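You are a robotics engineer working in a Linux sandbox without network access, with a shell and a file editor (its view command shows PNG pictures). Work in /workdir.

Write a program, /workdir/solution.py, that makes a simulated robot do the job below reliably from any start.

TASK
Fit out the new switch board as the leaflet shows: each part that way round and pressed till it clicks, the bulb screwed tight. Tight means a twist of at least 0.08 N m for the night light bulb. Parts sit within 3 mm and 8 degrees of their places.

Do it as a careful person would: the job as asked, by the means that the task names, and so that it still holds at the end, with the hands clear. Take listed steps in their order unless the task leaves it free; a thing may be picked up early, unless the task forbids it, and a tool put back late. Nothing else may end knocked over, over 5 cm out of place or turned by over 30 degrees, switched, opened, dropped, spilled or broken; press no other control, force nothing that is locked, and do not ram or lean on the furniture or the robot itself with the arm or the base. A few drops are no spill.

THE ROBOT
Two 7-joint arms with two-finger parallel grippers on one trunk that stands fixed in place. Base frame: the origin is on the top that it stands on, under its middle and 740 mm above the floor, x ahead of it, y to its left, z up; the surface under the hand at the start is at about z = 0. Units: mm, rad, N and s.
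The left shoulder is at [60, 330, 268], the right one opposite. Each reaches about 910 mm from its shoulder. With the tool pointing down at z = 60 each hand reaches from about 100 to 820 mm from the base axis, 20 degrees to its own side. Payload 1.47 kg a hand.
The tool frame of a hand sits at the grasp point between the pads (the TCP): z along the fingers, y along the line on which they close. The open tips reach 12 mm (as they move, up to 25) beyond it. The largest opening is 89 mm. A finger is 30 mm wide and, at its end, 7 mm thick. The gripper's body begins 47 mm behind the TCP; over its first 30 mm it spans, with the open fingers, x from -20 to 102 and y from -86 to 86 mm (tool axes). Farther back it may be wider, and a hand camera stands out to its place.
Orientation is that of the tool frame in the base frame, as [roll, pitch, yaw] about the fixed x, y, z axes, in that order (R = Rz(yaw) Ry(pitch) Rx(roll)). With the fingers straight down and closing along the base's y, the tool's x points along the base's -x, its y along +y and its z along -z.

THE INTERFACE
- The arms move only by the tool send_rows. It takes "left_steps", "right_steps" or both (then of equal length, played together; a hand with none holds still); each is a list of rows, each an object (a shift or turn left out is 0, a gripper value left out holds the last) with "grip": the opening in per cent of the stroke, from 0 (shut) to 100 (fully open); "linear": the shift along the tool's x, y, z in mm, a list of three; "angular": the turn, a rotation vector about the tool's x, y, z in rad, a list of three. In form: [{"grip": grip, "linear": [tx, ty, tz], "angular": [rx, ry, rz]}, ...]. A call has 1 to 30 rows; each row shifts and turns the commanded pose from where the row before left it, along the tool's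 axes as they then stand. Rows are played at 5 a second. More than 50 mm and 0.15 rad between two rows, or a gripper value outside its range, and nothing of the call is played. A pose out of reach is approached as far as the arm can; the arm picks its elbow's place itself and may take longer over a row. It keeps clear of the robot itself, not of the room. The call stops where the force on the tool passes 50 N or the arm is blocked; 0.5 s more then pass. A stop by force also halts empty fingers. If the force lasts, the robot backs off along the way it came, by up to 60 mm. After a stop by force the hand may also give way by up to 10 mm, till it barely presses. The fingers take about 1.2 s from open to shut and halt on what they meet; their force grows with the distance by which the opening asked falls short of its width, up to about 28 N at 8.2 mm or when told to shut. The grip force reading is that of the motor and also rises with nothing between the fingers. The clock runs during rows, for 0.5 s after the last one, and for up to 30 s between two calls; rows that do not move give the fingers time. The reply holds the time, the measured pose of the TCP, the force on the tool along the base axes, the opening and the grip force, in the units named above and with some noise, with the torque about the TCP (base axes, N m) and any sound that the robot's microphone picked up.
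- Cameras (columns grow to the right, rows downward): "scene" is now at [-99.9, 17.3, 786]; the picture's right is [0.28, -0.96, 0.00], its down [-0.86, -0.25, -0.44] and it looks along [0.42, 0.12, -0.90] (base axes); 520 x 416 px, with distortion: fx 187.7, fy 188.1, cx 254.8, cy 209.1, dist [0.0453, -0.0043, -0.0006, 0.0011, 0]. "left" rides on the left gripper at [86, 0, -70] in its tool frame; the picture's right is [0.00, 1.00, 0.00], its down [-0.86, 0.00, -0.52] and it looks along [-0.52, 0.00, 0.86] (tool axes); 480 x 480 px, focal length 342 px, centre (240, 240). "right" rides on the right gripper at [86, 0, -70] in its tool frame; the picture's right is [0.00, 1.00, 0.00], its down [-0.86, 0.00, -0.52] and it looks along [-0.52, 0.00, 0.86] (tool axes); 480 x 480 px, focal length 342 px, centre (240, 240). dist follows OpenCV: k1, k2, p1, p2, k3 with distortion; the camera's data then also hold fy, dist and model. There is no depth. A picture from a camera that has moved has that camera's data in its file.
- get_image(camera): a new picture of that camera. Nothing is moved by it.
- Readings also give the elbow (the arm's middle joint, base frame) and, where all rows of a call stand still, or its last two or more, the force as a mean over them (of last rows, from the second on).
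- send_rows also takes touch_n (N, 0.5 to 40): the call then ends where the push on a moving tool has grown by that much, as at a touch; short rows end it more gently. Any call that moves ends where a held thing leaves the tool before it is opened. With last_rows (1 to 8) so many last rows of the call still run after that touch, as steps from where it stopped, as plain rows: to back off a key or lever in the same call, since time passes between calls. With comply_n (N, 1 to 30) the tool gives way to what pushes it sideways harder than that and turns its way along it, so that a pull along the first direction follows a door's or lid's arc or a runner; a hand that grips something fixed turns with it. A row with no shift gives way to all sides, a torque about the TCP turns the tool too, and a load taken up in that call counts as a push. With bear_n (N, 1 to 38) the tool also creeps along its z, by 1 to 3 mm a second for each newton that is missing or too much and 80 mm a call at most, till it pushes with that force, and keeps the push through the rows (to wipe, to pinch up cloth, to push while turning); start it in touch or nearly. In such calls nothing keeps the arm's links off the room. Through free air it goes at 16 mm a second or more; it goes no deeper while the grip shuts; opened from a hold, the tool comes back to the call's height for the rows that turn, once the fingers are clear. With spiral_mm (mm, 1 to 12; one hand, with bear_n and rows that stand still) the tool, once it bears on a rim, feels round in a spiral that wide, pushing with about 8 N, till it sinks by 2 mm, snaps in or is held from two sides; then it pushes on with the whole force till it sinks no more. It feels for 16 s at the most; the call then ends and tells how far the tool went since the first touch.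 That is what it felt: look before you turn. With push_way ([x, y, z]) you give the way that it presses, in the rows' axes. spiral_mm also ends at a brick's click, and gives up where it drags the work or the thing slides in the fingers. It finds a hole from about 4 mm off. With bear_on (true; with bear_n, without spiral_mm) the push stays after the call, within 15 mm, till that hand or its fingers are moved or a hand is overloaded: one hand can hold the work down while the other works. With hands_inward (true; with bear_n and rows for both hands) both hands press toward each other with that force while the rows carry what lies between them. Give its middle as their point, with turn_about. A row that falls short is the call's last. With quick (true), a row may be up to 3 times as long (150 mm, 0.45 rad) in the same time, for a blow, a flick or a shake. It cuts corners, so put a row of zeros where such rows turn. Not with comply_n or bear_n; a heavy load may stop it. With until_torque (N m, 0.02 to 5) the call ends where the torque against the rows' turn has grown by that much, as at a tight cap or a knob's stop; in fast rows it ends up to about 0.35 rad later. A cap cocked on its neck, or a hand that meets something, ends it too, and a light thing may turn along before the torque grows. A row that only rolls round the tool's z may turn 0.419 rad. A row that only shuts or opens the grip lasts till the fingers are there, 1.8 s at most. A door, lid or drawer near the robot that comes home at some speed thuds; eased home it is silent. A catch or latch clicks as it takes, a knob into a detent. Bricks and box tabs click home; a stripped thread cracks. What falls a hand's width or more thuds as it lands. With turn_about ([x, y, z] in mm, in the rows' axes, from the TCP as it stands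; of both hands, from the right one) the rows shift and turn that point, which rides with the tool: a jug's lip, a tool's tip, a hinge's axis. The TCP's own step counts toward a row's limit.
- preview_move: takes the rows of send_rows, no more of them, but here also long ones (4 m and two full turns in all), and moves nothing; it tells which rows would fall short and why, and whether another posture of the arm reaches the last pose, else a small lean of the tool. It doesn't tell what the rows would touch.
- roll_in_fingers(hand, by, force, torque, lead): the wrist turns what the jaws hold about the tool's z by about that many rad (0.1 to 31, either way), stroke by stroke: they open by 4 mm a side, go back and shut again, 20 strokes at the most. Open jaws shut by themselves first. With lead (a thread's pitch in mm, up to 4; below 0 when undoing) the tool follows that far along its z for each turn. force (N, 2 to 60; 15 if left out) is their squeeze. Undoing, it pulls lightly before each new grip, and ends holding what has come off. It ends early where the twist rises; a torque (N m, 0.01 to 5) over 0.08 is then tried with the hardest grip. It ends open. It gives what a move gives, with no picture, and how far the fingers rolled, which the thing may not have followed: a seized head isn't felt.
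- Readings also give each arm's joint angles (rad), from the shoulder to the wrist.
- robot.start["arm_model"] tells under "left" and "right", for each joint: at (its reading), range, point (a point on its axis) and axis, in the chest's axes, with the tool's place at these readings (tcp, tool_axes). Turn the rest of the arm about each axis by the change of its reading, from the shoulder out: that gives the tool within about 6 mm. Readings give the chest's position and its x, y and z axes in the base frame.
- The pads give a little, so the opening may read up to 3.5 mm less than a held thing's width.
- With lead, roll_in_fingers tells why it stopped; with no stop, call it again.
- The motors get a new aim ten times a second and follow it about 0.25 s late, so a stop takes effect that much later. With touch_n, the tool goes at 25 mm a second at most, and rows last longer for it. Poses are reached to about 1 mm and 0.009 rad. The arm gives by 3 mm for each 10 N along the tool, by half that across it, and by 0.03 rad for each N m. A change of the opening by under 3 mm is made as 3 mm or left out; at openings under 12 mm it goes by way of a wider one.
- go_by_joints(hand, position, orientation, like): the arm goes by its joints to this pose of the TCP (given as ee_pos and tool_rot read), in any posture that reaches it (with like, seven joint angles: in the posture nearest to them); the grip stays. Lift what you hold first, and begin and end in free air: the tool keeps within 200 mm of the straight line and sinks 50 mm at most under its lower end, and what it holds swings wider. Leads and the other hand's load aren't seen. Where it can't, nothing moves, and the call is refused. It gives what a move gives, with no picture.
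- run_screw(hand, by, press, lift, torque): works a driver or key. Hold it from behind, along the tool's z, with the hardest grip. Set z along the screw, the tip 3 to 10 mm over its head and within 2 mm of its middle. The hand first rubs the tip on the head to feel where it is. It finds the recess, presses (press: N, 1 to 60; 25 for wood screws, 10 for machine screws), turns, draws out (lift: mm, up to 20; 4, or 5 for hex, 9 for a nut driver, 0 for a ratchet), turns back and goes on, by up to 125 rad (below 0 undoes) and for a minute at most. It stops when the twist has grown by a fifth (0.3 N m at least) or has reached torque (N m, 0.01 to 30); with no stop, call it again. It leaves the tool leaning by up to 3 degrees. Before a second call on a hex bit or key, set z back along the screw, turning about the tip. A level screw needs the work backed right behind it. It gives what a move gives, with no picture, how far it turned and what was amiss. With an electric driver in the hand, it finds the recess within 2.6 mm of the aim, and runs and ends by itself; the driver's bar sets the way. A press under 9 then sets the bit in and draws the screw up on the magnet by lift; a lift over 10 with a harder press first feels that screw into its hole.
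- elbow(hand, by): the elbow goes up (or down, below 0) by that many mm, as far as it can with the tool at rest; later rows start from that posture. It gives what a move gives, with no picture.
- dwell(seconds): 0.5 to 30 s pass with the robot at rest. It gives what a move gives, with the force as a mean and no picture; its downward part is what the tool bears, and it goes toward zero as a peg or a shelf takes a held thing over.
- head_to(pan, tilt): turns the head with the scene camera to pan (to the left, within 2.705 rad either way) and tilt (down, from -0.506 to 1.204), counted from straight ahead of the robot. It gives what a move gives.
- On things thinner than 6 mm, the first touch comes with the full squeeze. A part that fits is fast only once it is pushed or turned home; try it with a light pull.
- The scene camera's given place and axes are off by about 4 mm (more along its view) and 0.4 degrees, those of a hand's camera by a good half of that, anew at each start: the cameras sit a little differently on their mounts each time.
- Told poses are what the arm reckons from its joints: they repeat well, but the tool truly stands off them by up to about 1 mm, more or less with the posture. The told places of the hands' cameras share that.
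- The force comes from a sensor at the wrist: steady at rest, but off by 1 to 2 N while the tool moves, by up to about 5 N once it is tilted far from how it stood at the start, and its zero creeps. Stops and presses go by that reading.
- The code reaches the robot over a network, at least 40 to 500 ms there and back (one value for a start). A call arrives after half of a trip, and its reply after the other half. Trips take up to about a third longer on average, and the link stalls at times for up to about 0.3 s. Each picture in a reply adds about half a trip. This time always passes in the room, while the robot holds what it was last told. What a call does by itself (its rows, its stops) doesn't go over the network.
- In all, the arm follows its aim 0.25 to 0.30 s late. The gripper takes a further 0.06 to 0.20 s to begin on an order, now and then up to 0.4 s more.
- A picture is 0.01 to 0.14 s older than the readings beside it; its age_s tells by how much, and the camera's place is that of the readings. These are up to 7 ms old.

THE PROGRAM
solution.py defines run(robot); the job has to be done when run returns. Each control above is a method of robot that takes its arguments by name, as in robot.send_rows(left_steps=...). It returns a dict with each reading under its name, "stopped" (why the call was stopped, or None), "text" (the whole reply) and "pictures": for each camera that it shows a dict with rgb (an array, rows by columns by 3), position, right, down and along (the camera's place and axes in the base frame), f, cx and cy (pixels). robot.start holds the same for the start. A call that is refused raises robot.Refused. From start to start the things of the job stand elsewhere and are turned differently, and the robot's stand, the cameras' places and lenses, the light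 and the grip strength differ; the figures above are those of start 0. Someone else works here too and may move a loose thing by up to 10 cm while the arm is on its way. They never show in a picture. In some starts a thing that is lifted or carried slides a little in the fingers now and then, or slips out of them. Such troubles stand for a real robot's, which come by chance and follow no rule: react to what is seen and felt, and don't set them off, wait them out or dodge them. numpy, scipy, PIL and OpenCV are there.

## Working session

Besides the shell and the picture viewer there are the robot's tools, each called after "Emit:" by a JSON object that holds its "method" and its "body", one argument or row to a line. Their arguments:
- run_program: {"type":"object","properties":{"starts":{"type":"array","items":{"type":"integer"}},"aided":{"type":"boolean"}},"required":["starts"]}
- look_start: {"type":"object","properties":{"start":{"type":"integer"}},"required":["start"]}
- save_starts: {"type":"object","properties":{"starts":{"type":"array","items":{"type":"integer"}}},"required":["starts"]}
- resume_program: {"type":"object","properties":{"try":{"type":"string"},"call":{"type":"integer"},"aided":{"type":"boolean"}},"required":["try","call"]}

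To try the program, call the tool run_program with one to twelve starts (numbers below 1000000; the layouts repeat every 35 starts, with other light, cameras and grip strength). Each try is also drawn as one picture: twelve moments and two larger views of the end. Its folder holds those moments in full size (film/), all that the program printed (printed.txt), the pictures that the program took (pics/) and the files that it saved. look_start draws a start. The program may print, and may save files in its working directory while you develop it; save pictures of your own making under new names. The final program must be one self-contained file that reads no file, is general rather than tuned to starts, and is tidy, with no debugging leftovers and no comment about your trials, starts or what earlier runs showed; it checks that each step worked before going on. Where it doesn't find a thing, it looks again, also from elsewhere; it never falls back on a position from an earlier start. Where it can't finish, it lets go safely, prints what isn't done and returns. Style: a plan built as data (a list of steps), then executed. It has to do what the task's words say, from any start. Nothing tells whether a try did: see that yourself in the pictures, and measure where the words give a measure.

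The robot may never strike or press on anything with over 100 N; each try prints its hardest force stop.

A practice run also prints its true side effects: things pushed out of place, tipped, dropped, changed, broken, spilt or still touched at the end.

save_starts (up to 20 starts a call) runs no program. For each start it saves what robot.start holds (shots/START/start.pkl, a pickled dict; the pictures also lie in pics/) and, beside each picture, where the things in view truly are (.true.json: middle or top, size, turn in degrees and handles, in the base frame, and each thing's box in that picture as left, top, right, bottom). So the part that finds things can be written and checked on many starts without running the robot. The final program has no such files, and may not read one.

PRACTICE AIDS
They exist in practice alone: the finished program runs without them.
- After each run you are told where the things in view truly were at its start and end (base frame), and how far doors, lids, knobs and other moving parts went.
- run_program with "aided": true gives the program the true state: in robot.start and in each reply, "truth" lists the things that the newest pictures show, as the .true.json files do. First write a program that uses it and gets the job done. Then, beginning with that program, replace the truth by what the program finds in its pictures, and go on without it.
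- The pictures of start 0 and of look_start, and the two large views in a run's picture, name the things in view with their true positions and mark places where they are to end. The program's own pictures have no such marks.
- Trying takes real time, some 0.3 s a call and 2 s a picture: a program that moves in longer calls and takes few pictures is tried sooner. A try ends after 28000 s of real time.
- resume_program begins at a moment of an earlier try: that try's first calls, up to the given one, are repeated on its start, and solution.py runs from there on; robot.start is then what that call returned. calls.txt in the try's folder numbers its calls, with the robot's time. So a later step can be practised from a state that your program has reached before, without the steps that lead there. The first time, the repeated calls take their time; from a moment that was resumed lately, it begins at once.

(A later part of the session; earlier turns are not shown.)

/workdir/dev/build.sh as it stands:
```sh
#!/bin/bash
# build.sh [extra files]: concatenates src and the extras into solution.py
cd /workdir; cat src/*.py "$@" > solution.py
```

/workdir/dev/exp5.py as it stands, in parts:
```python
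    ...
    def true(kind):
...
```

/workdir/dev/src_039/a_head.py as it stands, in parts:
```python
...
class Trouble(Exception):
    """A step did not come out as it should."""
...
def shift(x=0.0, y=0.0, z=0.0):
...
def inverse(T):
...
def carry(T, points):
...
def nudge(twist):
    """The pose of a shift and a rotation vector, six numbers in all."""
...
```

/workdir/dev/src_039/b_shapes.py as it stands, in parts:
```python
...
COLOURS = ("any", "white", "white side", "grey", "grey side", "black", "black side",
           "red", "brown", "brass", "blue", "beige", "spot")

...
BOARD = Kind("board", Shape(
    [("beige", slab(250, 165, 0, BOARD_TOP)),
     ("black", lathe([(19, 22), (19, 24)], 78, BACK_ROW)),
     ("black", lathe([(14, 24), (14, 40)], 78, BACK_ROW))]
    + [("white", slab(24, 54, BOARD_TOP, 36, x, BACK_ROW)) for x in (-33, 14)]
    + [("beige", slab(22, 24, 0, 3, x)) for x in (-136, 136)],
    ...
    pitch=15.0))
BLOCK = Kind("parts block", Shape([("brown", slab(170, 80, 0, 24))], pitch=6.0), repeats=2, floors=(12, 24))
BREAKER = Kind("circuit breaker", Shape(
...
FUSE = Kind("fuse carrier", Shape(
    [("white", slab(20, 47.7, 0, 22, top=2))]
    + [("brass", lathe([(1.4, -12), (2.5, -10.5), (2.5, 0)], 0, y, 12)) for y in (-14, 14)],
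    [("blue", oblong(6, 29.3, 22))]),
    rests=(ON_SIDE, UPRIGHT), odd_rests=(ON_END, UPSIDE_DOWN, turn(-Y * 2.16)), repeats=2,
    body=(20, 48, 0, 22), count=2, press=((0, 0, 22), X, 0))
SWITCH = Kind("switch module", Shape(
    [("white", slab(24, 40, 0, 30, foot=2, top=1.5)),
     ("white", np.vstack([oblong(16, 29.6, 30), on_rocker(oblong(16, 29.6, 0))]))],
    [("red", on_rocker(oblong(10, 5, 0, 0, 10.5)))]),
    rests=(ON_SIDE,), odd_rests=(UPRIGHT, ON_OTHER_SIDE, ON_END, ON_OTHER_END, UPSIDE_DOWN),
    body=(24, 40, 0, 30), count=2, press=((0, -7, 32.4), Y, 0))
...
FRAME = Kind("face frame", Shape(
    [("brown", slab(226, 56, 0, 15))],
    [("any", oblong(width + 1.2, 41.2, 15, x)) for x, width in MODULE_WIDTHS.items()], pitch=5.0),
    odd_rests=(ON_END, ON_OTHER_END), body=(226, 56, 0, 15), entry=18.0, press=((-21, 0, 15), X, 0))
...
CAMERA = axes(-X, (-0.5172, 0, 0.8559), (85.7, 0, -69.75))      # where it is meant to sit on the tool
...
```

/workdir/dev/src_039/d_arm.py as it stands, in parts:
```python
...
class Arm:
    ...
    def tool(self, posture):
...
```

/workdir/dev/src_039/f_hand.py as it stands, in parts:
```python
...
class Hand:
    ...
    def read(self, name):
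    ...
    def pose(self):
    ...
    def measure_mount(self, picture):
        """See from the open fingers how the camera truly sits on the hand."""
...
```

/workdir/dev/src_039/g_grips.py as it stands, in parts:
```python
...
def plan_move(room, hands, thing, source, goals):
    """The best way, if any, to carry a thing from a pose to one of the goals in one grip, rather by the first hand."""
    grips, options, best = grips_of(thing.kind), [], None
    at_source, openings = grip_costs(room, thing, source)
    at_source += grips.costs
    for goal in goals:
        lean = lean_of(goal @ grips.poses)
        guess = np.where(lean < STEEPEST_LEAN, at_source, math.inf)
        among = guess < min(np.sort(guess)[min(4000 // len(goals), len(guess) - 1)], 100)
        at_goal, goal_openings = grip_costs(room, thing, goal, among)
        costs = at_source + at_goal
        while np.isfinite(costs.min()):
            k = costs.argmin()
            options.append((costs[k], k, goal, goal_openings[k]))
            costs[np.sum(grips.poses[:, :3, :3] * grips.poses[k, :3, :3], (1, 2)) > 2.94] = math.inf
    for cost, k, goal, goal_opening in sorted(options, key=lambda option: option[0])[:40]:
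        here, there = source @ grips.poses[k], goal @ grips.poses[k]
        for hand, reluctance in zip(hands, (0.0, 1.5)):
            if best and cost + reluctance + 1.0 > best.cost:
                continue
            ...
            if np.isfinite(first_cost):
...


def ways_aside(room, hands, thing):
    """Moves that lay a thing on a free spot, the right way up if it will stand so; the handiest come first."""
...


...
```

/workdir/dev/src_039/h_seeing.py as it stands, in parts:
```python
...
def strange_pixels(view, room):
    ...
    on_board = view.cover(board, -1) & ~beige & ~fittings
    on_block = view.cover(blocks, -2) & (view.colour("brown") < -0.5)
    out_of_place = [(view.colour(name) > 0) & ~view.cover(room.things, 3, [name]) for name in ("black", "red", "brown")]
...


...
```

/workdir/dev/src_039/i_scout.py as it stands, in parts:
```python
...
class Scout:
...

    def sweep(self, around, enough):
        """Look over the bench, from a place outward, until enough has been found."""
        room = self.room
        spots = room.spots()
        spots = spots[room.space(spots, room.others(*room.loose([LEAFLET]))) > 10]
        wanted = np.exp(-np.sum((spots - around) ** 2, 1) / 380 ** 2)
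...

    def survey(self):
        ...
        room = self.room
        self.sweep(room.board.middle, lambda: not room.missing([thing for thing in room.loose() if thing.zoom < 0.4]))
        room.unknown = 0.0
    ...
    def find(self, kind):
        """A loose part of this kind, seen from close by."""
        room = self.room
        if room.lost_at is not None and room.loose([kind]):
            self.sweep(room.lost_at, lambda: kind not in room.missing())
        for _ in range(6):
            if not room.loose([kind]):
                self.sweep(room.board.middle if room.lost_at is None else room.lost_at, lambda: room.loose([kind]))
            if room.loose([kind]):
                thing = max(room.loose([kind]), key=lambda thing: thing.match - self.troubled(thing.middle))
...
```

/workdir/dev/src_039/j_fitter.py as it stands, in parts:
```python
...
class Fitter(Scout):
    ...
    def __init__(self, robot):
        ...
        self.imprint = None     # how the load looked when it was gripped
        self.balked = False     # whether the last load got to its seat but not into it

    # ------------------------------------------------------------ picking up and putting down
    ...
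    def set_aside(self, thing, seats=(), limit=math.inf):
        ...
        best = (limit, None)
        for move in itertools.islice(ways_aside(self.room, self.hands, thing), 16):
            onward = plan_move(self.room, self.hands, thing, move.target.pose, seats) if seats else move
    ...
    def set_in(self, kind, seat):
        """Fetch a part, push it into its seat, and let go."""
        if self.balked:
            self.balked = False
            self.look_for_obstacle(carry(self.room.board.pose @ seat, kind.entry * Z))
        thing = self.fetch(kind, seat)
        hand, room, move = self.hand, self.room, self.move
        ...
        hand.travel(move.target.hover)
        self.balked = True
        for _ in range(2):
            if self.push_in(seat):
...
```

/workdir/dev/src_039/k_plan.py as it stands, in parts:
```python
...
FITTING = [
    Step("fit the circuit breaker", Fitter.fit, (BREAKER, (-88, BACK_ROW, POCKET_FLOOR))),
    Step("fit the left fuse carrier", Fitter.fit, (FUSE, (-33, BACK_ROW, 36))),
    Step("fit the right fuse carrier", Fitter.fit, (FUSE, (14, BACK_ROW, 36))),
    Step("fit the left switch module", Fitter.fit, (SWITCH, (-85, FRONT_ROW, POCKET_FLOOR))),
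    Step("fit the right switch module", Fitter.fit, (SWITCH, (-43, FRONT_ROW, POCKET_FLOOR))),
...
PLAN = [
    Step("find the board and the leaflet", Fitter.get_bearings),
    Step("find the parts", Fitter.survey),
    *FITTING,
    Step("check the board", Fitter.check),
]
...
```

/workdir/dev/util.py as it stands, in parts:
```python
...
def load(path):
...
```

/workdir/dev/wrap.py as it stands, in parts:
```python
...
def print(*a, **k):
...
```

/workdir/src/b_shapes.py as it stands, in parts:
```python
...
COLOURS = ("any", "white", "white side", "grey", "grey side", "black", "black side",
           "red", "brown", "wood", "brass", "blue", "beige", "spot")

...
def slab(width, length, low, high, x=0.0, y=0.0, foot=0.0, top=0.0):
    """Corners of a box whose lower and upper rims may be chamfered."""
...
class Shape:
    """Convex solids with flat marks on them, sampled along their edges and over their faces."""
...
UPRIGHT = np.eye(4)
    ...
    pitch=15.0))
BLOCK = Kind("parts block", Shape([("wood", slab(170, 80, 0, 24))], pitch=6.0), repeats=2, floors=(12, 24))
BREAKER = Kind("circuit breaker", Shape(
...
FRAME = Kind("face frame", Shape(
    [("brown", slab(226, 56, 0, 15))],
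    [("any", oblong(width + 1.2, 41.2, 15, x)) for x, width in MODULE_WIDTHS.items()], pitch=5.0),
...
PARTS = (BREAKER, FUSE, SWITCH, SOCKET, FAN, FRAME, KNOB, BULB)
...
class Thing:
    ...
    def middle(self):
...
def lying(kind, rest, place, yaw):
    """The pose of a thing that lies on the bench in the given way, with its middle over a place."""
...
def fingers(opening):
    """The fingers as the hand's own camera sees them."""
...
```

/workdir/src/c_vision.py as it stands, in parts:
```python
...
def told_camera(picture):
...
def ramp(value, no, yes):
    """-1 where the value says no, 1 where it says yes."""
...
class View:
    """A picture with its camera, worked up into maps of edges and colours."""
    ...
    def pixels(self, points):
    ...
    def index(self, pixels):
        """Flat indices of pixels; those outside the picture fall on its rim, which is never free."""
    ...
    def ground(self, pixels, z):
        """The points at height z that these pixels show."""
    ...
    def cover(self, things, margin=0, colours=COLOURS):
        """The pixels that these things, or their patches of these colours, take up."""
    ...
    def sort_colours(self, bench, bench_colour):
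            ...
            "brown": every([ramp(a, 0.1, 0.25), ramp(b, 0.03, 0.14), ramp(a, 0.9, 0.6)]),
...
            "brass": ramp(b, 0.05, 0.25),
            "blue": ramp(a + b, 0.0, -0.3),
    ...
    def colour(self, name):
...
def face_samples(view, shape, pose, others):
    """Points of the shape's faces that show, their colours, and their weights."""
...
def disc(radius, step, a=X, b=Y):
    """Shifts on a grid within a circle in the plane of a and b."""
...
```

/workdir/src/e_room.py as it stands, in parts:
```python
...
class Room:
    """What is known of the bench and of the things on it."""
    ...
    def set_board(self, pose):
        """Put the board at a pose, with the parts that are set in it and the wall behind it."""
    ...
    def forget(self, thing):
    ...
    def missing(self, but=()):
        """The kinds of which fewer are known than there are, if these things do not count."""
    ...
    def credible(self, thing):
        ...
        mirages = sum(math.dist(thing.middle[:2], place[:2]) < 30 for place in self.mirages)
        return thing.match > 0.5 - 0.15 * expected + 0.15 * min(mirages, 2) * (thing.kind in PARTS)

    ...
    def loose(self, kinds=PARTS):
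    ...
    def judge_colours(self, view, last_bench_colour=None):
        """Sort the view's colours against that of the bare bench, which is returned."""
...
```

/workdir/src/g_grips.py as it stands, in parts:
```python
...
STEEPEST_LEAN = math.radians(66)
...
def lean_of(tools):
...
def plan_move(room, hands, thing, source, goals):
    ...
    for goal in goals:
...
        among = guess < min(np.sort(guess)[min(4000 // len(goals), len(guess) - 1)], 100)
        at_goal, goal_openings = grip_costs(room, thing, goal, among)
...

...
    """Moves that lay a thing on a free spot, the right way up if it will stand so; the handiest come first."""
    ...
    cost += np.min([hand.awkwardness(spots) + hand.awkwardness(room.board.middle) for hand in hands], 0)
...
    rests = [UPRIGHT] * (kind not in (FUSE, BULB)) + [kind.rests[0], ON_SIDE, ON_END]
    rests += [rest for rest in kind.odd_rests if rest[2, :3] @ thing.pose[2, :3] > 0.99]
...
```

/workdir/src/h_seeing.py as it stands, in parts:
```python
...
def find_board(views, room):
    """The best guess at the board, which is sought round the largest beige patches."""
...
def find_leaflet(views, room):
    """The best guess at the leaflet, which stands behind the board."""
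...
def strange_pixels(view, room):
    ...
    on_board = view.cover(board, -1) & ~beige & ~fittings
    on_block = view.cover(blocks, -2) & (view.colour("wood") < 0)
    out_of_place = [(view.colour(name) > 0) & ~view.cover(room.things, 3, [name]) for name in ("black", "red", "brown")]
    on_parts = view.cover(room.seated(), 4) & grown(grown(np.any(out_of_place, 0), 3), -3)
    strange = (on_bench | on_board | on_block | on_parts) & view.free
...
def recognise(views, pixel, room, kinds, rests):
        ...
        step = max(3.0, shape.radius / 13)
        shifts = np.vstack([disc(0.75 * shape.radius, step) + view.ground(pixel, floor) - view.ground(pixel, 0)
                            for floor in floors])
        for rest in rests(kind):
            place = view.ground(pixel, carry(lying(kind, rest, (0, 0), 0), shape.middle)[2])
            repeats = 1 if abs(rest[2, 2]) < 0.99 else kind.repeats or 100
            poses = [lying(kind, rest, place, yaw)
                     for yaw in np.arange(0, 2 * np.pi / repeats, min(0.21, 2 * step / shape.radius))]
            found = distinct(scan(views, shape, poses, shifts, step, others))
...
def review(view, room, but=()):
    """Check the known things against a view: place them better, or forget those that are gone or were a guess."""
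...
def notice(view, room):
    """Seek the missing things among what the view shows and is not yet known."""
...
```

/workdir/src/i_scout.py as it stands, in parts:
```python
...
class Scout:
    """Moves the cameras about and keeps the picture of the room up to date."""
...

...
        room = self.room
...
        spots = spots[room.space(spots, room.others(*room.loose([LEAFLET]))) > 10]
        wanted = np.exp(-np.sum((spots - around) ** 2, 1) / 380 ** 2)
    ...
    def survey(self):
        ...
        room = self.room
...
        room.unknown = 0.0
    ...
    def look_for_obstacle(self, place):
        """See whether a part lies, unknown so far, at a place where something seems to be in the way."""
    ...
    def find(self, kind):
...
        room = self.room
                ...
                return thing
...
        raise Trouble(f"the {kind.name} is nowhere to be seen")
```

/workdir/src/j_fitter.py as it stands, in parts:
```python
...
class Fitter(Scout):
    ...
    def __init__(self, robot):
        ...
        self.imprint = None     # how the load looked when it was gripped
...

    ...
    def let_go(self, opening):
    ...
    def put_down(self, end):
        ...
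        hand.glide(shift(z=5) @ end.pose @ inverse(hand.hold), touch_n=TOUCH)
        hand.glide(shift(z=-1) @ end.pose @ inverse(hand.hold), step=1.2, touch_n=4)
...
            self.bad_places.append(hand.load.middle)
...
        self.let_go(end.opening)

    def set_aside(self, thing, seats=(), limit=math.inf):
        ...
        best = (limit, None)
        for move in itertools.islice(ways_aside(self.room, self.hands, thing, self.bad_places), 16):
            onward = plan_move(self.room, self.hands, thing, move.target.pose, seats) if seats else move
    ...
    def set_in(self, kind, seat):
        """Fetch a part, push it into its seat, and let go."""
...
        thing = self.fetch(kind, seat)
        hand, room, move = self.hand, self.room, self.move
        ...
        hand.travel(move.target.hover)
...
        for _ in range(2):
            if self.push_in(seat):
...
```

```bash
cd /workdir && python3 - <<'E'
def rep(f,a,b):
    s=open('src/'+f).read(); assert s.count(a)==1,(f,a,s.count(a)); open('src/'+f,'w').write(s.replace(a,b))
rep('b_shapes.py','"red", "brown", "brass"','"red", "brown", "wood", "brass"')
rep('b_shapes.py','Shape([("brown", slab(170, 80, 0, 24))]','Shape([("wood", slab(170, 80, 0, 24))]')
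rep('c_vision.py','''            "brass": ramp''','''            "wood": every([ramp(a, 0.05, 0.16), ramp(b, -0.02, 0.07), ramp(a, 0.9, 0.6)]),
            "brass": ramp''')
rep('h_seeing.py','''(view.colour("brown") < -0.5)''','''(view.colour("wood") < 0)''')
rep('e_room.py','''0.15 * min(mirages, 2)''','''0.15 * min(mirages, 2) * (thing.kind in PARTS)''')
rep('i_scout.py','''    def sweep(self, around, enough):
        """Look over the bench, from a place outward, until enough has been found."""
        room = self.room
        spots = room.spots()
''','''    def sweep(self, enough):
        """Look over the bench, outward from the board or from where a part was lost, until enough has been found."""
        room = self.room
        spots, around = room.spots(), room.board.middle if room.lost_at is None else room.lost_at
''')
rep('i_scout.py','self.sweep(room.board.middle, lambda: not room.missing(','self.sweep(lambda: not room.missing(')
rep('i_scout.py','''        """A loose part of this kind, seen from close by."""
        room = self.room
        if room.lost_at is not None and room.loose([kind]):
            self.sweep(room.lost_at, lambda: kind not in room.missing())
        for _ in range(6):
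            if not room.loose([kind]):
                self.sweep(room.board.middle if room.lost_at is None else room.lost_at, lambda: room.loose([kind]))
''','''        """A loose part of this kind, seen from close by. Whatever else is missing is sought too: it may be in the way."""
        room = self.room
        self.sweep(lambda: not room.missing())
        for _ in range(6):
            self.sweep(lambda: room.loose([kind]))
''')
rep('i_scout.py','''        """A loose part of this kind, seen from close by. Whatever else is missing is sought too: it may be in the way."""''',
 '''        """A loose part of this kind, seen from close by. All that is missing is sought, as it may be in the way."""''')
rep('i_scout.py','''        raise Trouble(f"the {kind.name} is nowhere''','''        room.mirages.clear()
        raise Trouble(f"the {kind.name} is nowhere''')
rep('g_grips.py','def ways_aside(room, hands, thing):','def ways_aside(room, hands, thing, shunned):')
rep('g_grips.py','''    rests = [UPRIGHT] * (kind not in''','''    cost += 4 * np.any([np.linalg.norm((spots - place)[:, :2], axis=1) < 100 for place in shunned], 0)
    rests = [UPRIGHT] * (kind not in''')
rep('g_grips.py','''        lean = lean_of(goal @ grips.poses)
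        guess = np.where(lean < STEEPEST_LEAN, at_source, math.inf)
''','''        guess = np.where(lean_of(goal @ grips.poses) < STEEPEST_LEAN, at_source, math.inf)
''')
rep('j_fitter.py','ways_aside(self.room, self.hands, thing), 16)','ways_aside(self.room, self.hands, thing, self.bad_places), 16)')
rep('j_fitter.py','''        self.balked = False     # whether the last load got to its seat but not into it''','''        self.balked_at = []     # where a load could not be brought right down''')
rep('j_fitter.py','''step=1.2, touch_n=4)
        self.let_go(end.opening)''','''step=1.2, touch_n=4)
        if hand.load.pose[2, 3] > end.pose[2, 3] + 8:
            self.balked_at.append(hand.load.middle)
            self.bad_places.append(hand.load.middle)
            raise Trouble(f"the {hand.load.kind.name} met something where it was to be laid down")
        self.let_go(end.opening)''')
rep('j_fitter.py','''        if self.balked:
            self.balked = False
            self.look_for_obstacle(carry(self.room.board.pose @ seat, kind.entry * Z))
''','''        while self.balked_at:
            self.look_for_obstacle(self.balked_at.pop())
''')
rep('j_fitter.py','''        self.balked = True
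''','''        self.balked_at.append(carry(room.board.pose @ seat, kind.entry * Z))
''')
rep('j_fitter.py','''                self.balked = False
''','''                self.balked_at.pop()
''')
E
grep -n "balked\|sweep(" src/*.py; awk 'length>120' src/*.py; cd dev && python3 t48.py && python3 t47.py | grep -v "zoom 0.0" | cut -c1-330; cat only.py drop.py
```

```text
src/i_scout.py:121:    def sweep(self, enough):
src/i_scout.py:147:        self.sweep(lambda: not room.missing([thing for thing in room.loose() if thing.zoom < 0.4]))
src/i_scout.py:199:        self.sweep(lambda: not room.missing())
src/i_scout.py:201:            self.sweep(lambda: room.loose([kind]))
src/j_fitter.py:19:        self.balked_at = []     # where a load could not be brought right down
src/j_fitter.py:94:            self.balked_at.append(hand.load.middle)
src/j_fitter.py:258:        while self.balked_at:
src/j_fitter.py:259:            self.look_for_obstacle(self.balked_at.pop())
src/j_fitter.py:264:        self.balked_at.append(carry(room.board.pose @ seat, kind.entry * Z))
src/j_fitter.py:267:                self.balked_at.pop()
015 a [0.22 0.24 0.27] b [0.2  0.23 0.25] 0.90652578564913
026 a [0.15 0.18 0.22] b [0.08 0.12 0.16] 0.8274536963511057
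120 a [0.12 0.15 0.23] b [0.04 0.06 0.27] 0.738303519360272
149 a [0.21 0.24 0.27] b [0.17 0.23 0.27] 0.8117533623370605
305 a [0.03 0.18 0.2 ] b [0.05 0.11 0.15] 0.6616670272879028
0 120_right ['parts block@[240.  57.  12.] yaw135 m0.74 z0.76', 'fuse carrier@[163. 161.  10.] yaw-66 m0.80 z1.88']
0 141_right ['parts block@[240.  57.  12.] yaw135 m0.62 z1.90', 'fuse carrier@[268.  69.  40.] yaw-180 m0.67 z2.19']
0 143_right ['parts block@[240.  58.  12.] yaw135 m0.61 z1.71', 'fuse carrier@[246.  67.  28.] yaw0 m0.53 z1.87']
0 149_right ['parts block@[240.  58.  12.] yaw135 m0.83 z0.59', 'fuse carrier@[ 612. -281.   16.] yaw154 m0.53 z0.61']
0 243_left ['parts block@[251.  54.  12.] yaw135 m0.53 z1.88', 'switch module@[264.  68.  29.] yaw121 m0.66 z1.85']
0 246_left ['switch module@[272.  62.  12.] yaw121 m0.54 z1.80']
0 305_right ['parts block@[239.  57.  12.] yaw135 m0.75 z0.75', 'switch module@[ 539. -127.   12.] yaw-43 m0.56 z0.50']
1 120_right ['parts block@[240.  57.  12.] yaw135 m0.74 z0.76', 'fuse carrier@[163. 161.  10.] yaw-66 m0.80 z1.88']
1 141_right ['parts block@[240.  57.  12.] yaw135 m0.62 z1.90', 'fuse carrier@[268.  69.  40.] yaw-180 m0.67 z2.19']
1 143_right ['parts block@[240.  58.  12.] yaw135 m0.61 z1.71']
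1 149_right ['parts block@[240.  58.  12.] yaw135 m0.83 z0.59', 'fuse carrier@[ 612. -281.   16.] yaw154 m0.53 z0.61']
1 243_left ['parts block@[251.  54.  12.] yaw135 m0.53 z1.88', 'switch module@[264.  68.  29.] yaw121 m0.66 z1.85']
1 246_left []
1 305_right ['parts block@[239.  57.  12.] yaw135 m0.75 z0.75', 'switch module@[ 539. -127.   12.] yaw-43 m0.56 z0.50']
2 120_right ['parts block@[240.  57.  12.] yaw135 m0.74 z0.76', 'fuse carrier@[163. 161.  10.] yaw-66 m0.80 z1.88']
2 141_right ['parts block@[240.  57.  12.] yaw135 m0.62 z1.90', 'fuse carrier@[266.  68.  34.] yaw-0 m0.83 z2.13']
2 143_right ['parts block@[240.  58.  12.] yaw135 m0.61 z1.71']
2 149_right ['parts block@[240.  58.  12.] yaw135 m0.83 z0.59', 'fuse carrier@[ 612. -281.   16.] yaw154 m0.53 z0.61']
2 243_left ['parts block@[251.  54.  12.] yaw135 m0.53 z1.88']
2 246_left []
2 305_right ['parts block@[239.  57.  12.] yaw135 m0.75 z0.75', 'switch module@[ 539. -127.   12.] yaw-43 m0.56 z0.50']
011 [] ['+parts block@[240.  57.  12.] yaw135 m0.91 z0.54', '+face frame@[ 621. -455.    8.] yaw-102 m0.88 z0.18', '+socket module@[ 602. -277.   15.] yaw65 m0.79 z0.62', '+switch module@[ 308. -357.   12.] yaw-99 m0.75 z0.78', '+fan speed module@[ 529. -115.   20.] yaw136 m0.71 z0.64', '+fan speed knob@[ 602. -180.    8.] yaw-6
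015    block parts block@[240.  57.  12.] yaw135 m0.91 z0.54 Rating(score=np.float64(1737.643614101485), edges=np.float64(0.9018540117239361), colours=np.float64(0.9352973584454525), shown=np.float64(0.9375)) zoom 0.5849323056503359
015 [] []
017    block parts block@[240.  57.  12.] yaw135 m0.91 z0.58 Rating(score=np.float64(1567.8203380310517), edges=np.float64(0.8656730584013217), colours=np.float64(0.904606320053548), shown=np.float64(1.0)) zoom 0.43153122213476375
017 [] ['+switch module@[ 55. -99.  12.] yaw105 m0.76 z0.49']
020 ['-face frame@[ 621. -455.    8.] yaw-102 m0.88 z0.18'] ['+face frame@[ 621. -454.    8.] yaw-102 m0.89 z0.80']
023 ['-switch module@[ 55. -99.  12.] yaw105 m0.76 z0.49'] ['+switch module@[ 51. -96.  12.] yaw103 m0.80 z0.79', '+night light bulb@[33. 81. 12.] yaw114 m0.90 z0.81']
026    block parts block@[240.  57.  12.] yaw135 m0.91 z0.58 Rating(score=np.float64(1981.3542613016798), edges=np.float64(0.8518067254328855), colours=np.float64(0.950036076261346), shown=np.float64(1.0)) zoom 0.7570450585792323
026 [] ['+fuse carrier@[164. 161.  10.] yaw-66 m0.75 z0.68']
028 [] []
031    block parts block@[241.  57.  12.] yaw135 m0.89 z0.76 Rating(score=np.float64(332.87294474994155), edges=np.float64(0.8690908464174466), colours=np.float64(0.7912996815120933), shown=np.float64(0.23214285714285715)) zoom 0.32036470677065426
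031 ['-fuse carrier@[335. -94.  39.] yaw96 m0.39 z1.89'] ['+fuse carrier@[342. -91.  27.] yaw96 m0.92 z1.71']
034    block parts block@[241.  57.  12.] yaw135 m0.89 z0.76 Rating(score=np.float64(774.8637011544922), edges=np.float64(0.8402896026153159), colours=np.float64(0.9106304856193592), shown=np.float64(0.5393258426966292)) zoom 0.6280942699776656
034 [] []
058 [] []
090 [] []
120    block parts block@[241.  57.  12.] yaw135 m0.89 z0.76 Rating(score=np.float64(645.6747437375091), edges=np.float64(0.7244106130134623), colours=np.float64(0.9513664436460453), shown=np.float64(0.38613861386138615)) zoom 0.7651314716146673
120 [] []
PLAN[2:] = FITTING[:1]; ATTEMPTS = 3


# ======================================================================== rehearsing recovery: let go of the load on purpose
DROPS = {KNOB: 3, BULB: 3}
STATE['drops'] = {}
_turn_joints = Hand.turn_joints
def turn_joints(self, goal):
    if self.load and STATE['drops'].get(STATE['t_step'], 0) < DROPS.get(self.load.kind, 1) and STATE['f'].move.target.pose[2, 3] > 5 and STATE['f'].room.floors(STATE['f'].move.target.pose[:3, 3]) == BOARD.floors:
        last = abs(goal - STATE['f'].move.target.hover).max() < 0.01
        if (last or CHANCE.random() < 0.4) and _turn_joints(self, self.posture + CHANCE.uniform(0.1, 0.97) * (goal - self.posture)):
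            way = unit((inverse(self.pose) @ self.arm.tool(goal))[:3, 3]) * min(8, gap(self.pose, self.arm.tool(goal))[0] / 3)
            self.send([{'grip': min(100, (self.opening + 7) / 0.888), 'linear': way.tolist()}] * 3); self.send([{'grip': 0}]); self.aim = self.pose
            STATE['drops'][STATE['t_step']] = STATE['drops'].get(STATE['t_step'], 0) + 1; STATE['t0'] = self.link.reading['time_s']
            raise Trouble('REHEARSED DROP at %s' % self.pose[:3, 3])
    return _turn_joints(self, goal)
Hand.turn_joints = turn_joints
_carry_out2 = carry_out
def carry_out(fitter, step):
    STATE['t_step'] = step.what
    return _carry_out2(fitter, step)
ATTEMPTS = 8
```

```bash
cd /workdir && cat > dev/t49.py <<'E'
import os
os.environ['OMP_NUM_THREADS']='1'; os.environ['OPENBLAS_NUM_THREADS']='1'
from lib import *
from PIL import Image
from multiprocessing import Pool
def b(t): return '%s@%s m%.2f'%(t.kind.name[:6],t.middle.round(0),t.match)
def one(D):
    cv2.setNumThreads(1)
    s=int(D.split('start')[1]); names=sorted(os.path.basename(f)[:-4] for f in glob.glob(D+'/pics/*.png'))
    def pic(n): return dict(json.load(open(f'{D}/pics/{n}.json')),rgb=np.array(Image.open(f'{D}/pics/{n}.png').convert('RGB')))
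    room=Room(); hs={k:type('H',(),dict(opening=88.8,mounts=[],bench=None)) for k in('left','right')}
    def view_of(n):
        p=pic(n); H=hs[n[4:]]; tool=told_camera(p)@inverse(CAMERA)
        if len(H.mounts)<3: Hand.measure_mount(H,p)
        v=View(p,tool@CAMERA@nudge(np.median(H.mounts,0))); v.screens=[Thing(fingers(88.8),tool)]
        H.bench=room.judge_colours(v,H.bench); return v
    k=max(i for i,n in enumerate(names) if 'scene' in n); seq=[names[k-1]]+list(itertools.takewhile(lambda n:pic(n)['position'][2]>280,names[k+1:]))
    room.set_board(find_board([view_of(seq[0])],room).pose)
    room.things.append(find_leaflet([view_of(n) for n in seq[:4]],room)); room.unknown=80
    for n in seq: v=view_of(n); review(v,room); notice(v,room)
    tr={t['name']:t['centre'] for f in glob.glob(f'/workdir/shots/{s%35}/pics/*.true.json') for t in json.load(open(f))['things']}
    out='%d '%s+' '.join('%s:%s'%(k.name[-5:],['%.0fmm m%.2f'%(math.dist(t.middle,tr.get(k.name,(0,0,0))),t.match) for t in room.loose([k])]) for k in (BLOCK,FRAME))
    if s==5280:
        room.unknown=0; base=list(room.things)
        for kind,far,ns in ((FUSE,(163,160),'141_right 143_right 149_right 159_right 174_right'),(SWITCH,(52,-97),'243_left 246_left 250_left 254_left 305_right')):
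            for n in ns.split():
                room.things=[t for t in base if math.dist(t.middle[:2],far)>30]
                room.things+=[Thing(k,room.board.pose@shift(*p),seat=shift(*p)) for k,p in [st.arguments for st in FITTING[:4]]]
                room.missing=lambda but=():[kind]*(len(room.things)==m); m=len(room.things)
                v=view_of(n); notice(v,room); out+='\n   %s %s'%(n,[b(t) for t in room.things[m:]])
                review(v,room); out+=' block kept %s'%[b(t) for t in room.loose([BLOCK])]
    return out
with Pool(min(8,os.cpu_count())) as p: print('\n'.join(p.map(one,sorted(glob.glob('/workdir/runs/039_*')+glob.glob('/workdir/runs/040_*')),1)))
E
cd dev && timeout 560 python3 t49.py
```

```text
5259 block:['631mm m0.92'] frame:['1mm m0.52']
5260 block:['1mm m0.96'] frame:['1mm m0.67']
5261 block:['0mm m0.91'] frame:['1mm m0.73']
5262 block:['1mm m0.94'] frame:['2mm m0.89']
5263 block:['1mm m0.86'] frame:['1mm m0.58']
5264 block:['2mm m0.95'] frame:['1mm m0.65']
5265 block:['0mm m0.90'] frame:['1mm m0.87']
5266 block:['3mm m0.76'] frame:['1mm m0.86']
5267 block:['1mm m0.85'] frame:['1mm m0.88']
5268 block:['2mm m0.88'] frame:['2mm m0.87']
5269 block:['3mm m0.88'] frame:['2mm m0.72']
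5270 block:['4mm m0.85'] frame:['3mm m0.68']
5271 block:['1mm m0.91'] frame:['2mm m0.89']
5272 block:['2mm m0.91'] frame:['2mm m0.85']
5274 block:['2mm m0.91'] frame:['1mm m0.65']
5275 block:['3mm m0.89'] frame:['3mm m0.86']
5276 block:['1mm m0.87'] frame:['2mm m0.71']
5277 block:['1mm m0.88'] frame:['1mm m0.82']
5278 block:['2mm m0.92'] frame:['1mm m0.83']
5279 block:['0mm m0.91'] frame:['1mm m0.83']
5280 block:['1mm m0.89'] frame:['1mm m0.89']
   141_right ['fuse c@[268.  69.  40.] m0.70'] block kept ['parts @[240.  57.  12.] m0.89']
   143_right ['fuse c@[246.  71.  28.] m0.55'] block kept ['parts @[240.  57.  12.] m0.89']
   149_right ['fuse c@[266.  51.  48.] m0.60'] block kept ['parts @[240.  57.  12.] m0.89']
   159_right ['fuse c@[256.  67.  40.] m0.67'] block kept ['parts @[240.  57.  12.] m0.89']
   174_right ['fuse c@[254.  69.  40.] m0.64'] block kept ['parts @[240.  57.  12.] m0.89']
   243_left ['switch@[260.  72.  29.] m0.69'] block kept ['parts @[240.  57.  12.] m0.89']
   246_left ['switch@[266.  66.  29.] m0.60'] block kept ['parts @[240.  57.  12.] m0.89']
   250_left ['switch@[260.  70.  32.] m0.56'] block kept ['parts @[240.  57.  12.] m0.89']
   254_left [] block kept ['parts @[239.  58.  12.] m0.65']
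   305_right ['switch@[259.  73.  41.] m0.68'] block kept ['parts @[239.  58.  12.] m0.65']
5281 block:['2mm m0.89'] frame:['1mm m0.86']
5282 block:['1mm m0.90'] frame:['3mm m0.89']
5283 block:['2mm m0.87'] frame:['4mm m0.87']
```

```bash
cd /workdir && python3 - <<'E'
def rep(f,a,b):
    s=open('src/'+f).read(); assert s.count(a)==1,(f,a,s.count(a)); open('src/'+f,'w').write(s.replace(a,b))
rep('h_seeing.py','''        shifts = np.vstack([disc(0.75 * shape.radius, step) + view.ground(pixel, floor) - view.ground(pixel, 0)
                            for floor in floors])
        for rest in rests(kind):
            place = view.ground(pixel, carry(lying(kind, rest, (0, 0), 0), shape.middle)[2])
            repeats = 1 if abs(rest[2, 2]) < 0.99 else kind.repeats or 100
            poses = [lying(kind, rest, place, yaw)
''','''        shifts = disc(0.75 * shape.radius, step)
        for rest in rests(kind):
            height = carry(lying(kind, rest, (0, 0), 0), shape.middle)[2]
            repeats = 1 if abs(rest[2, 2]) < 0.99 else kind.repeats or 100
            poses = [shift(z=floor) @ lying(kind, rest, view.ground(pixel, floor + height), yaw) for floor in floors
''')
rep('b_shapes.py','[("brown", slab(226, 56, 0, 15))]','[("brownish", slab(226, 56, 0, 15))]')
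rep('h_seeing.py','''    out_of_place = [(view.colour(name) > 0) & ~view.cover(room.things, 3, [name]) for name in ("black", "red", "brown")]
''','''    out_of_place = [(view.colour(name) > 0) & ~view.cover(room.things, 3, [patches])
                    for name, patches in (("black", "black"), ("red", "red"), ("brown", "brownish"))]
''')
E
sed -i 's/"wood"/"brownish"/g' src/*.py; awk 'length>120' src/*.py; cd dev && timeout 570 python3 t49.py | sed 's/ block kept.*//; s/block://; s/frame://' | tr -d "[]'" | paste -sd';'
```

```text
5259 631mm m0.92 1mm m0.85;5260 1mm m0.96 1mm m0.87;5261 0mm m0.91 1mm m0.91;5262 1mm m0.94 2mm m0.93;5263 1mm m0.86 1mm m0.87;5264 2mm m0.95 1mm m0.87;5265 0mm m0.90 1mm m0.93;5266 3mm m0.76 1mm m0.91;5267 1mm m0.85 1mm m0.94;5268 2mm m0.88 2mm m0.91;5269 3mm m0.88 2mm m0.85;5270 4mm m0.85 3mm m0.85;5271 1mm m0.91 2mm m0.94;5272 2mm m0.91 2mm m0.91;5274 2mm m0.91 1mm m0.88;5275 3mm m0.89 3mm m0.93;5276 1mm m0.87 2mm m0.87;5277 1mm m0.88 1mm m0.91;5278 2mm m0.92 1mm m0.91;5279 0mm m0.91 1mm m0.90;5280 1mm m0.89 1mm m0.93;   141_right fuse c@266.  68.  34. m0.85;   143_right fuse c@266.  69.  34. m0.81;   149_right fuse c@267.  67.  34. m0.86;   159_right fuse c@268.  70.  34. m0.78;   174_right fuse c@267.  70.  34. m0.83;   243_left switch@264.  66.  36. m0.83;   246_left switch@263.  67.  36. m0.75;   250_left switch@264.  67.  36. m0.77;   254_left ;   305_right switch@263.  67.  36. m0.81;5281 2mm m0.89 1mm m0.94;5282 1mm m0.90 3mm m0.93;5283 2mm m0.87 4mm m0.93
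```

```bash
cd /workdir && python3 - <<'E'
s=open('dev/t49.py').read()
a=s.index("    room.things.append(find_leaflet"); b=s.index("with Pool")
s=s[:a]+'''    tr={t['name']:t for f in glob.glob(f'/workdir/shots/{s%35}/pics/*.true.json') for t in json.load(open(f))['things']}
    ts=[room.board]+[Thing(k,lying(k,UPRIGHT,tr[k.name]['centre'],math.radians(tr[k.name]['yaw']))) for k in (BLOCK,FRAME) if k.name in tr]
    out=[]
    for n in seq:
        v=view_of(n)
        for t in ts:
            P,c,w=face_samples(v,t.kind.shape,t.pose,()); P=P[c==t.kind.shape.colour[0]]; i=v.index(v.pixels(P)); i=i[v.free.ravel()[i]]
            if len(i)>30: out.append((t.kind.name,np.median(v.redness.ravel()[i]),np.median(v.yellowness.ravel()[i]),np.median((v.redness-v.yellowness).ravel()[i]),v.colour('brownish').ravel()[i].mean()))
    return out
with Pool(min(8,os.cpu_count())) as p: R=sum(p.map(one,sorted(glob.glob('/workdir/runs/039_*')+glob.glob('/workdir/runs/040_*')),1),[])
for k in (BOARD,BLOCK,FRAME): print(k.name,'a b a-b brownish at 1,10,50,90,99%\\n',np.percentile([r[1:] for r in R if r[0]==k.name],[1,10,50,90,99],axis=0).T)
'''
open('dev/t50.py','w').write(s)
E
cd dev && timeout 570 python3 t50.py
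```

```text
board a b a-b brownish at 1,10,50,90,99%
 [[ 0.02  0.04  0.05  0.07  0.07]
 [ 0.13  0.15  0.18  0.19  0.2 ]
 [-0.15 -0.13 -0.12 -0.1  -0.09]
 [-1.   -0.99 -0.87 -0.73 -0.61]]
parts block a b a-b brownish at 1,10,50,90,99%
 [[0.15 0.17 0.24 0.25 0.26]
 [0.08 0.1  0.2  0.21 0.23]
 [0.01 0.02 0.04 0.07 0.08]
 [0.56 0.75 0.9  0.95 0.98]]
face frame a b a-b brownish at 1,10,50,90,99%
 [[0.19 0.21 0.25 0.28 0.3 ]
 [0.07 0.1  0.16 0.19 0.2 ]
 [0.06 0.06 0.08 0.11 0.14]
 [0.53 0.66 0.82 0.94 0.98]]
```

```bash
cd /workdir && cat > dev/blind.py <<'E'


# ======================================================================== rehearsal: the block is forgotten until a load meets it
_survey, _missing, _obstacle = Scout.survey, Room.missing, Scout.look_for_obstacle
def survey(self):
    _survey(self)
    for t in self.room.loose([BLOCK]): self.room.forget(t)
    Room.missing = lambda room, but=(): [k for k in _missing(room, but) if k is not BLOCK]
def obstacle(self, place):
    Room.missing = _missing
    _obstacle(self, place); print('block known again:', bool(self.room.loose([BLOCK])))
PLAN[1].action = survey; Scout.look_for_obstacle = obstacle
E
dev/build.sh dev/wrap.py dev/blind.py
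```

```text
(no output)
```

Emit:
{"method": "run_program", "body": {
  "starts": [5280],
  "aided": true
}}

```text
start 5280: the program ran to its end; ended at 785 s after 415 calls; force stops 0; side effects: none; picture: runs/041_start5280/film.png
truly, at the start (base frame, mm): small circuit breaker middle [215.0, -265.0, 17.0], turned 27.0 degrees; fuse carrier middle [163.0, 160.0, 10.0], turned 114.0 degrees; fuse carrier middle [342.0, -92.0, 27.0], turned -84.0 degrees; switch module middle [308.0, -358.0, 12.0], turned -102.0 degrees; switch module middle [52.0, -97.0, 12.0], turned -80.0 degrees; socket module middle [602.0, -276.0, 15.0], turned 65.0 degrees; fan speed module middle [529.0, -115.0, 21.0], turned 136.0 degrees; face frame middle [621.0, -454.0, 8.0], turned -102.0 degrees; fan speed knob middle [602.0, -179.0, 9.0], turned -64.0 degrees; night light bulb middle [34.0, 79.0, 12.0], turned -162.0 degrees; switch board leaflet middle [632.0, 7.0, 133.0], turned -49.0 degrees; parts block middle [240.0, 57.0, 12.0], turned -45.0 degrees
truly, at the end (base frame, mm): small circuit breaker middle [337.0, -104.0, 34.0], turned -45.0 degrees; fuse carrier middle [410.0, -176.0, 41.0], turned -45.0 degrees; fuse carrier middle [377.0, -143.0, 41.0], turned 135.0 degrees; switch module middle [283.0, -163.0, 27.0], turned -45.0 degrees; switch module middle [313.0, -192.0, 27.0], turned -45.0 degrees; socket module middle [351.0, -231.0, 25.0], turned -45.0 degrees; fan speed module middle [398.0, -278.0, 31.0], turned -45.0 degrees; face frame middle [343.0, -223.0, 30.0], turned -45.0 degrees; fan speed knob middle [398.0, -278.0, 49.0], turned -43.0 degrees; night light bulb middle [455.0, -221.0, 54.0], turned -51.0 degrees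; parts block middle [240.0, 57.0, 12.0], turned -45.0 degrees; switch board leaflet middle [632.0, 7.0, 133.0], turned -49.0 degrees
fit the circuit breaker: the fuse carrier met something where it was to be laid down
block known again: True
The switch board is fitted out.
```

```bash
cd /workdir && dev/build.sh && cp solution.py dev/final_042.py && grep -nE "truth|open\(|pickle|imwrite|STATE" solution.py; awk 'length>120' solution.py; python3 -c "import solution; print('imports ok')"
```

```text
imports ok
```

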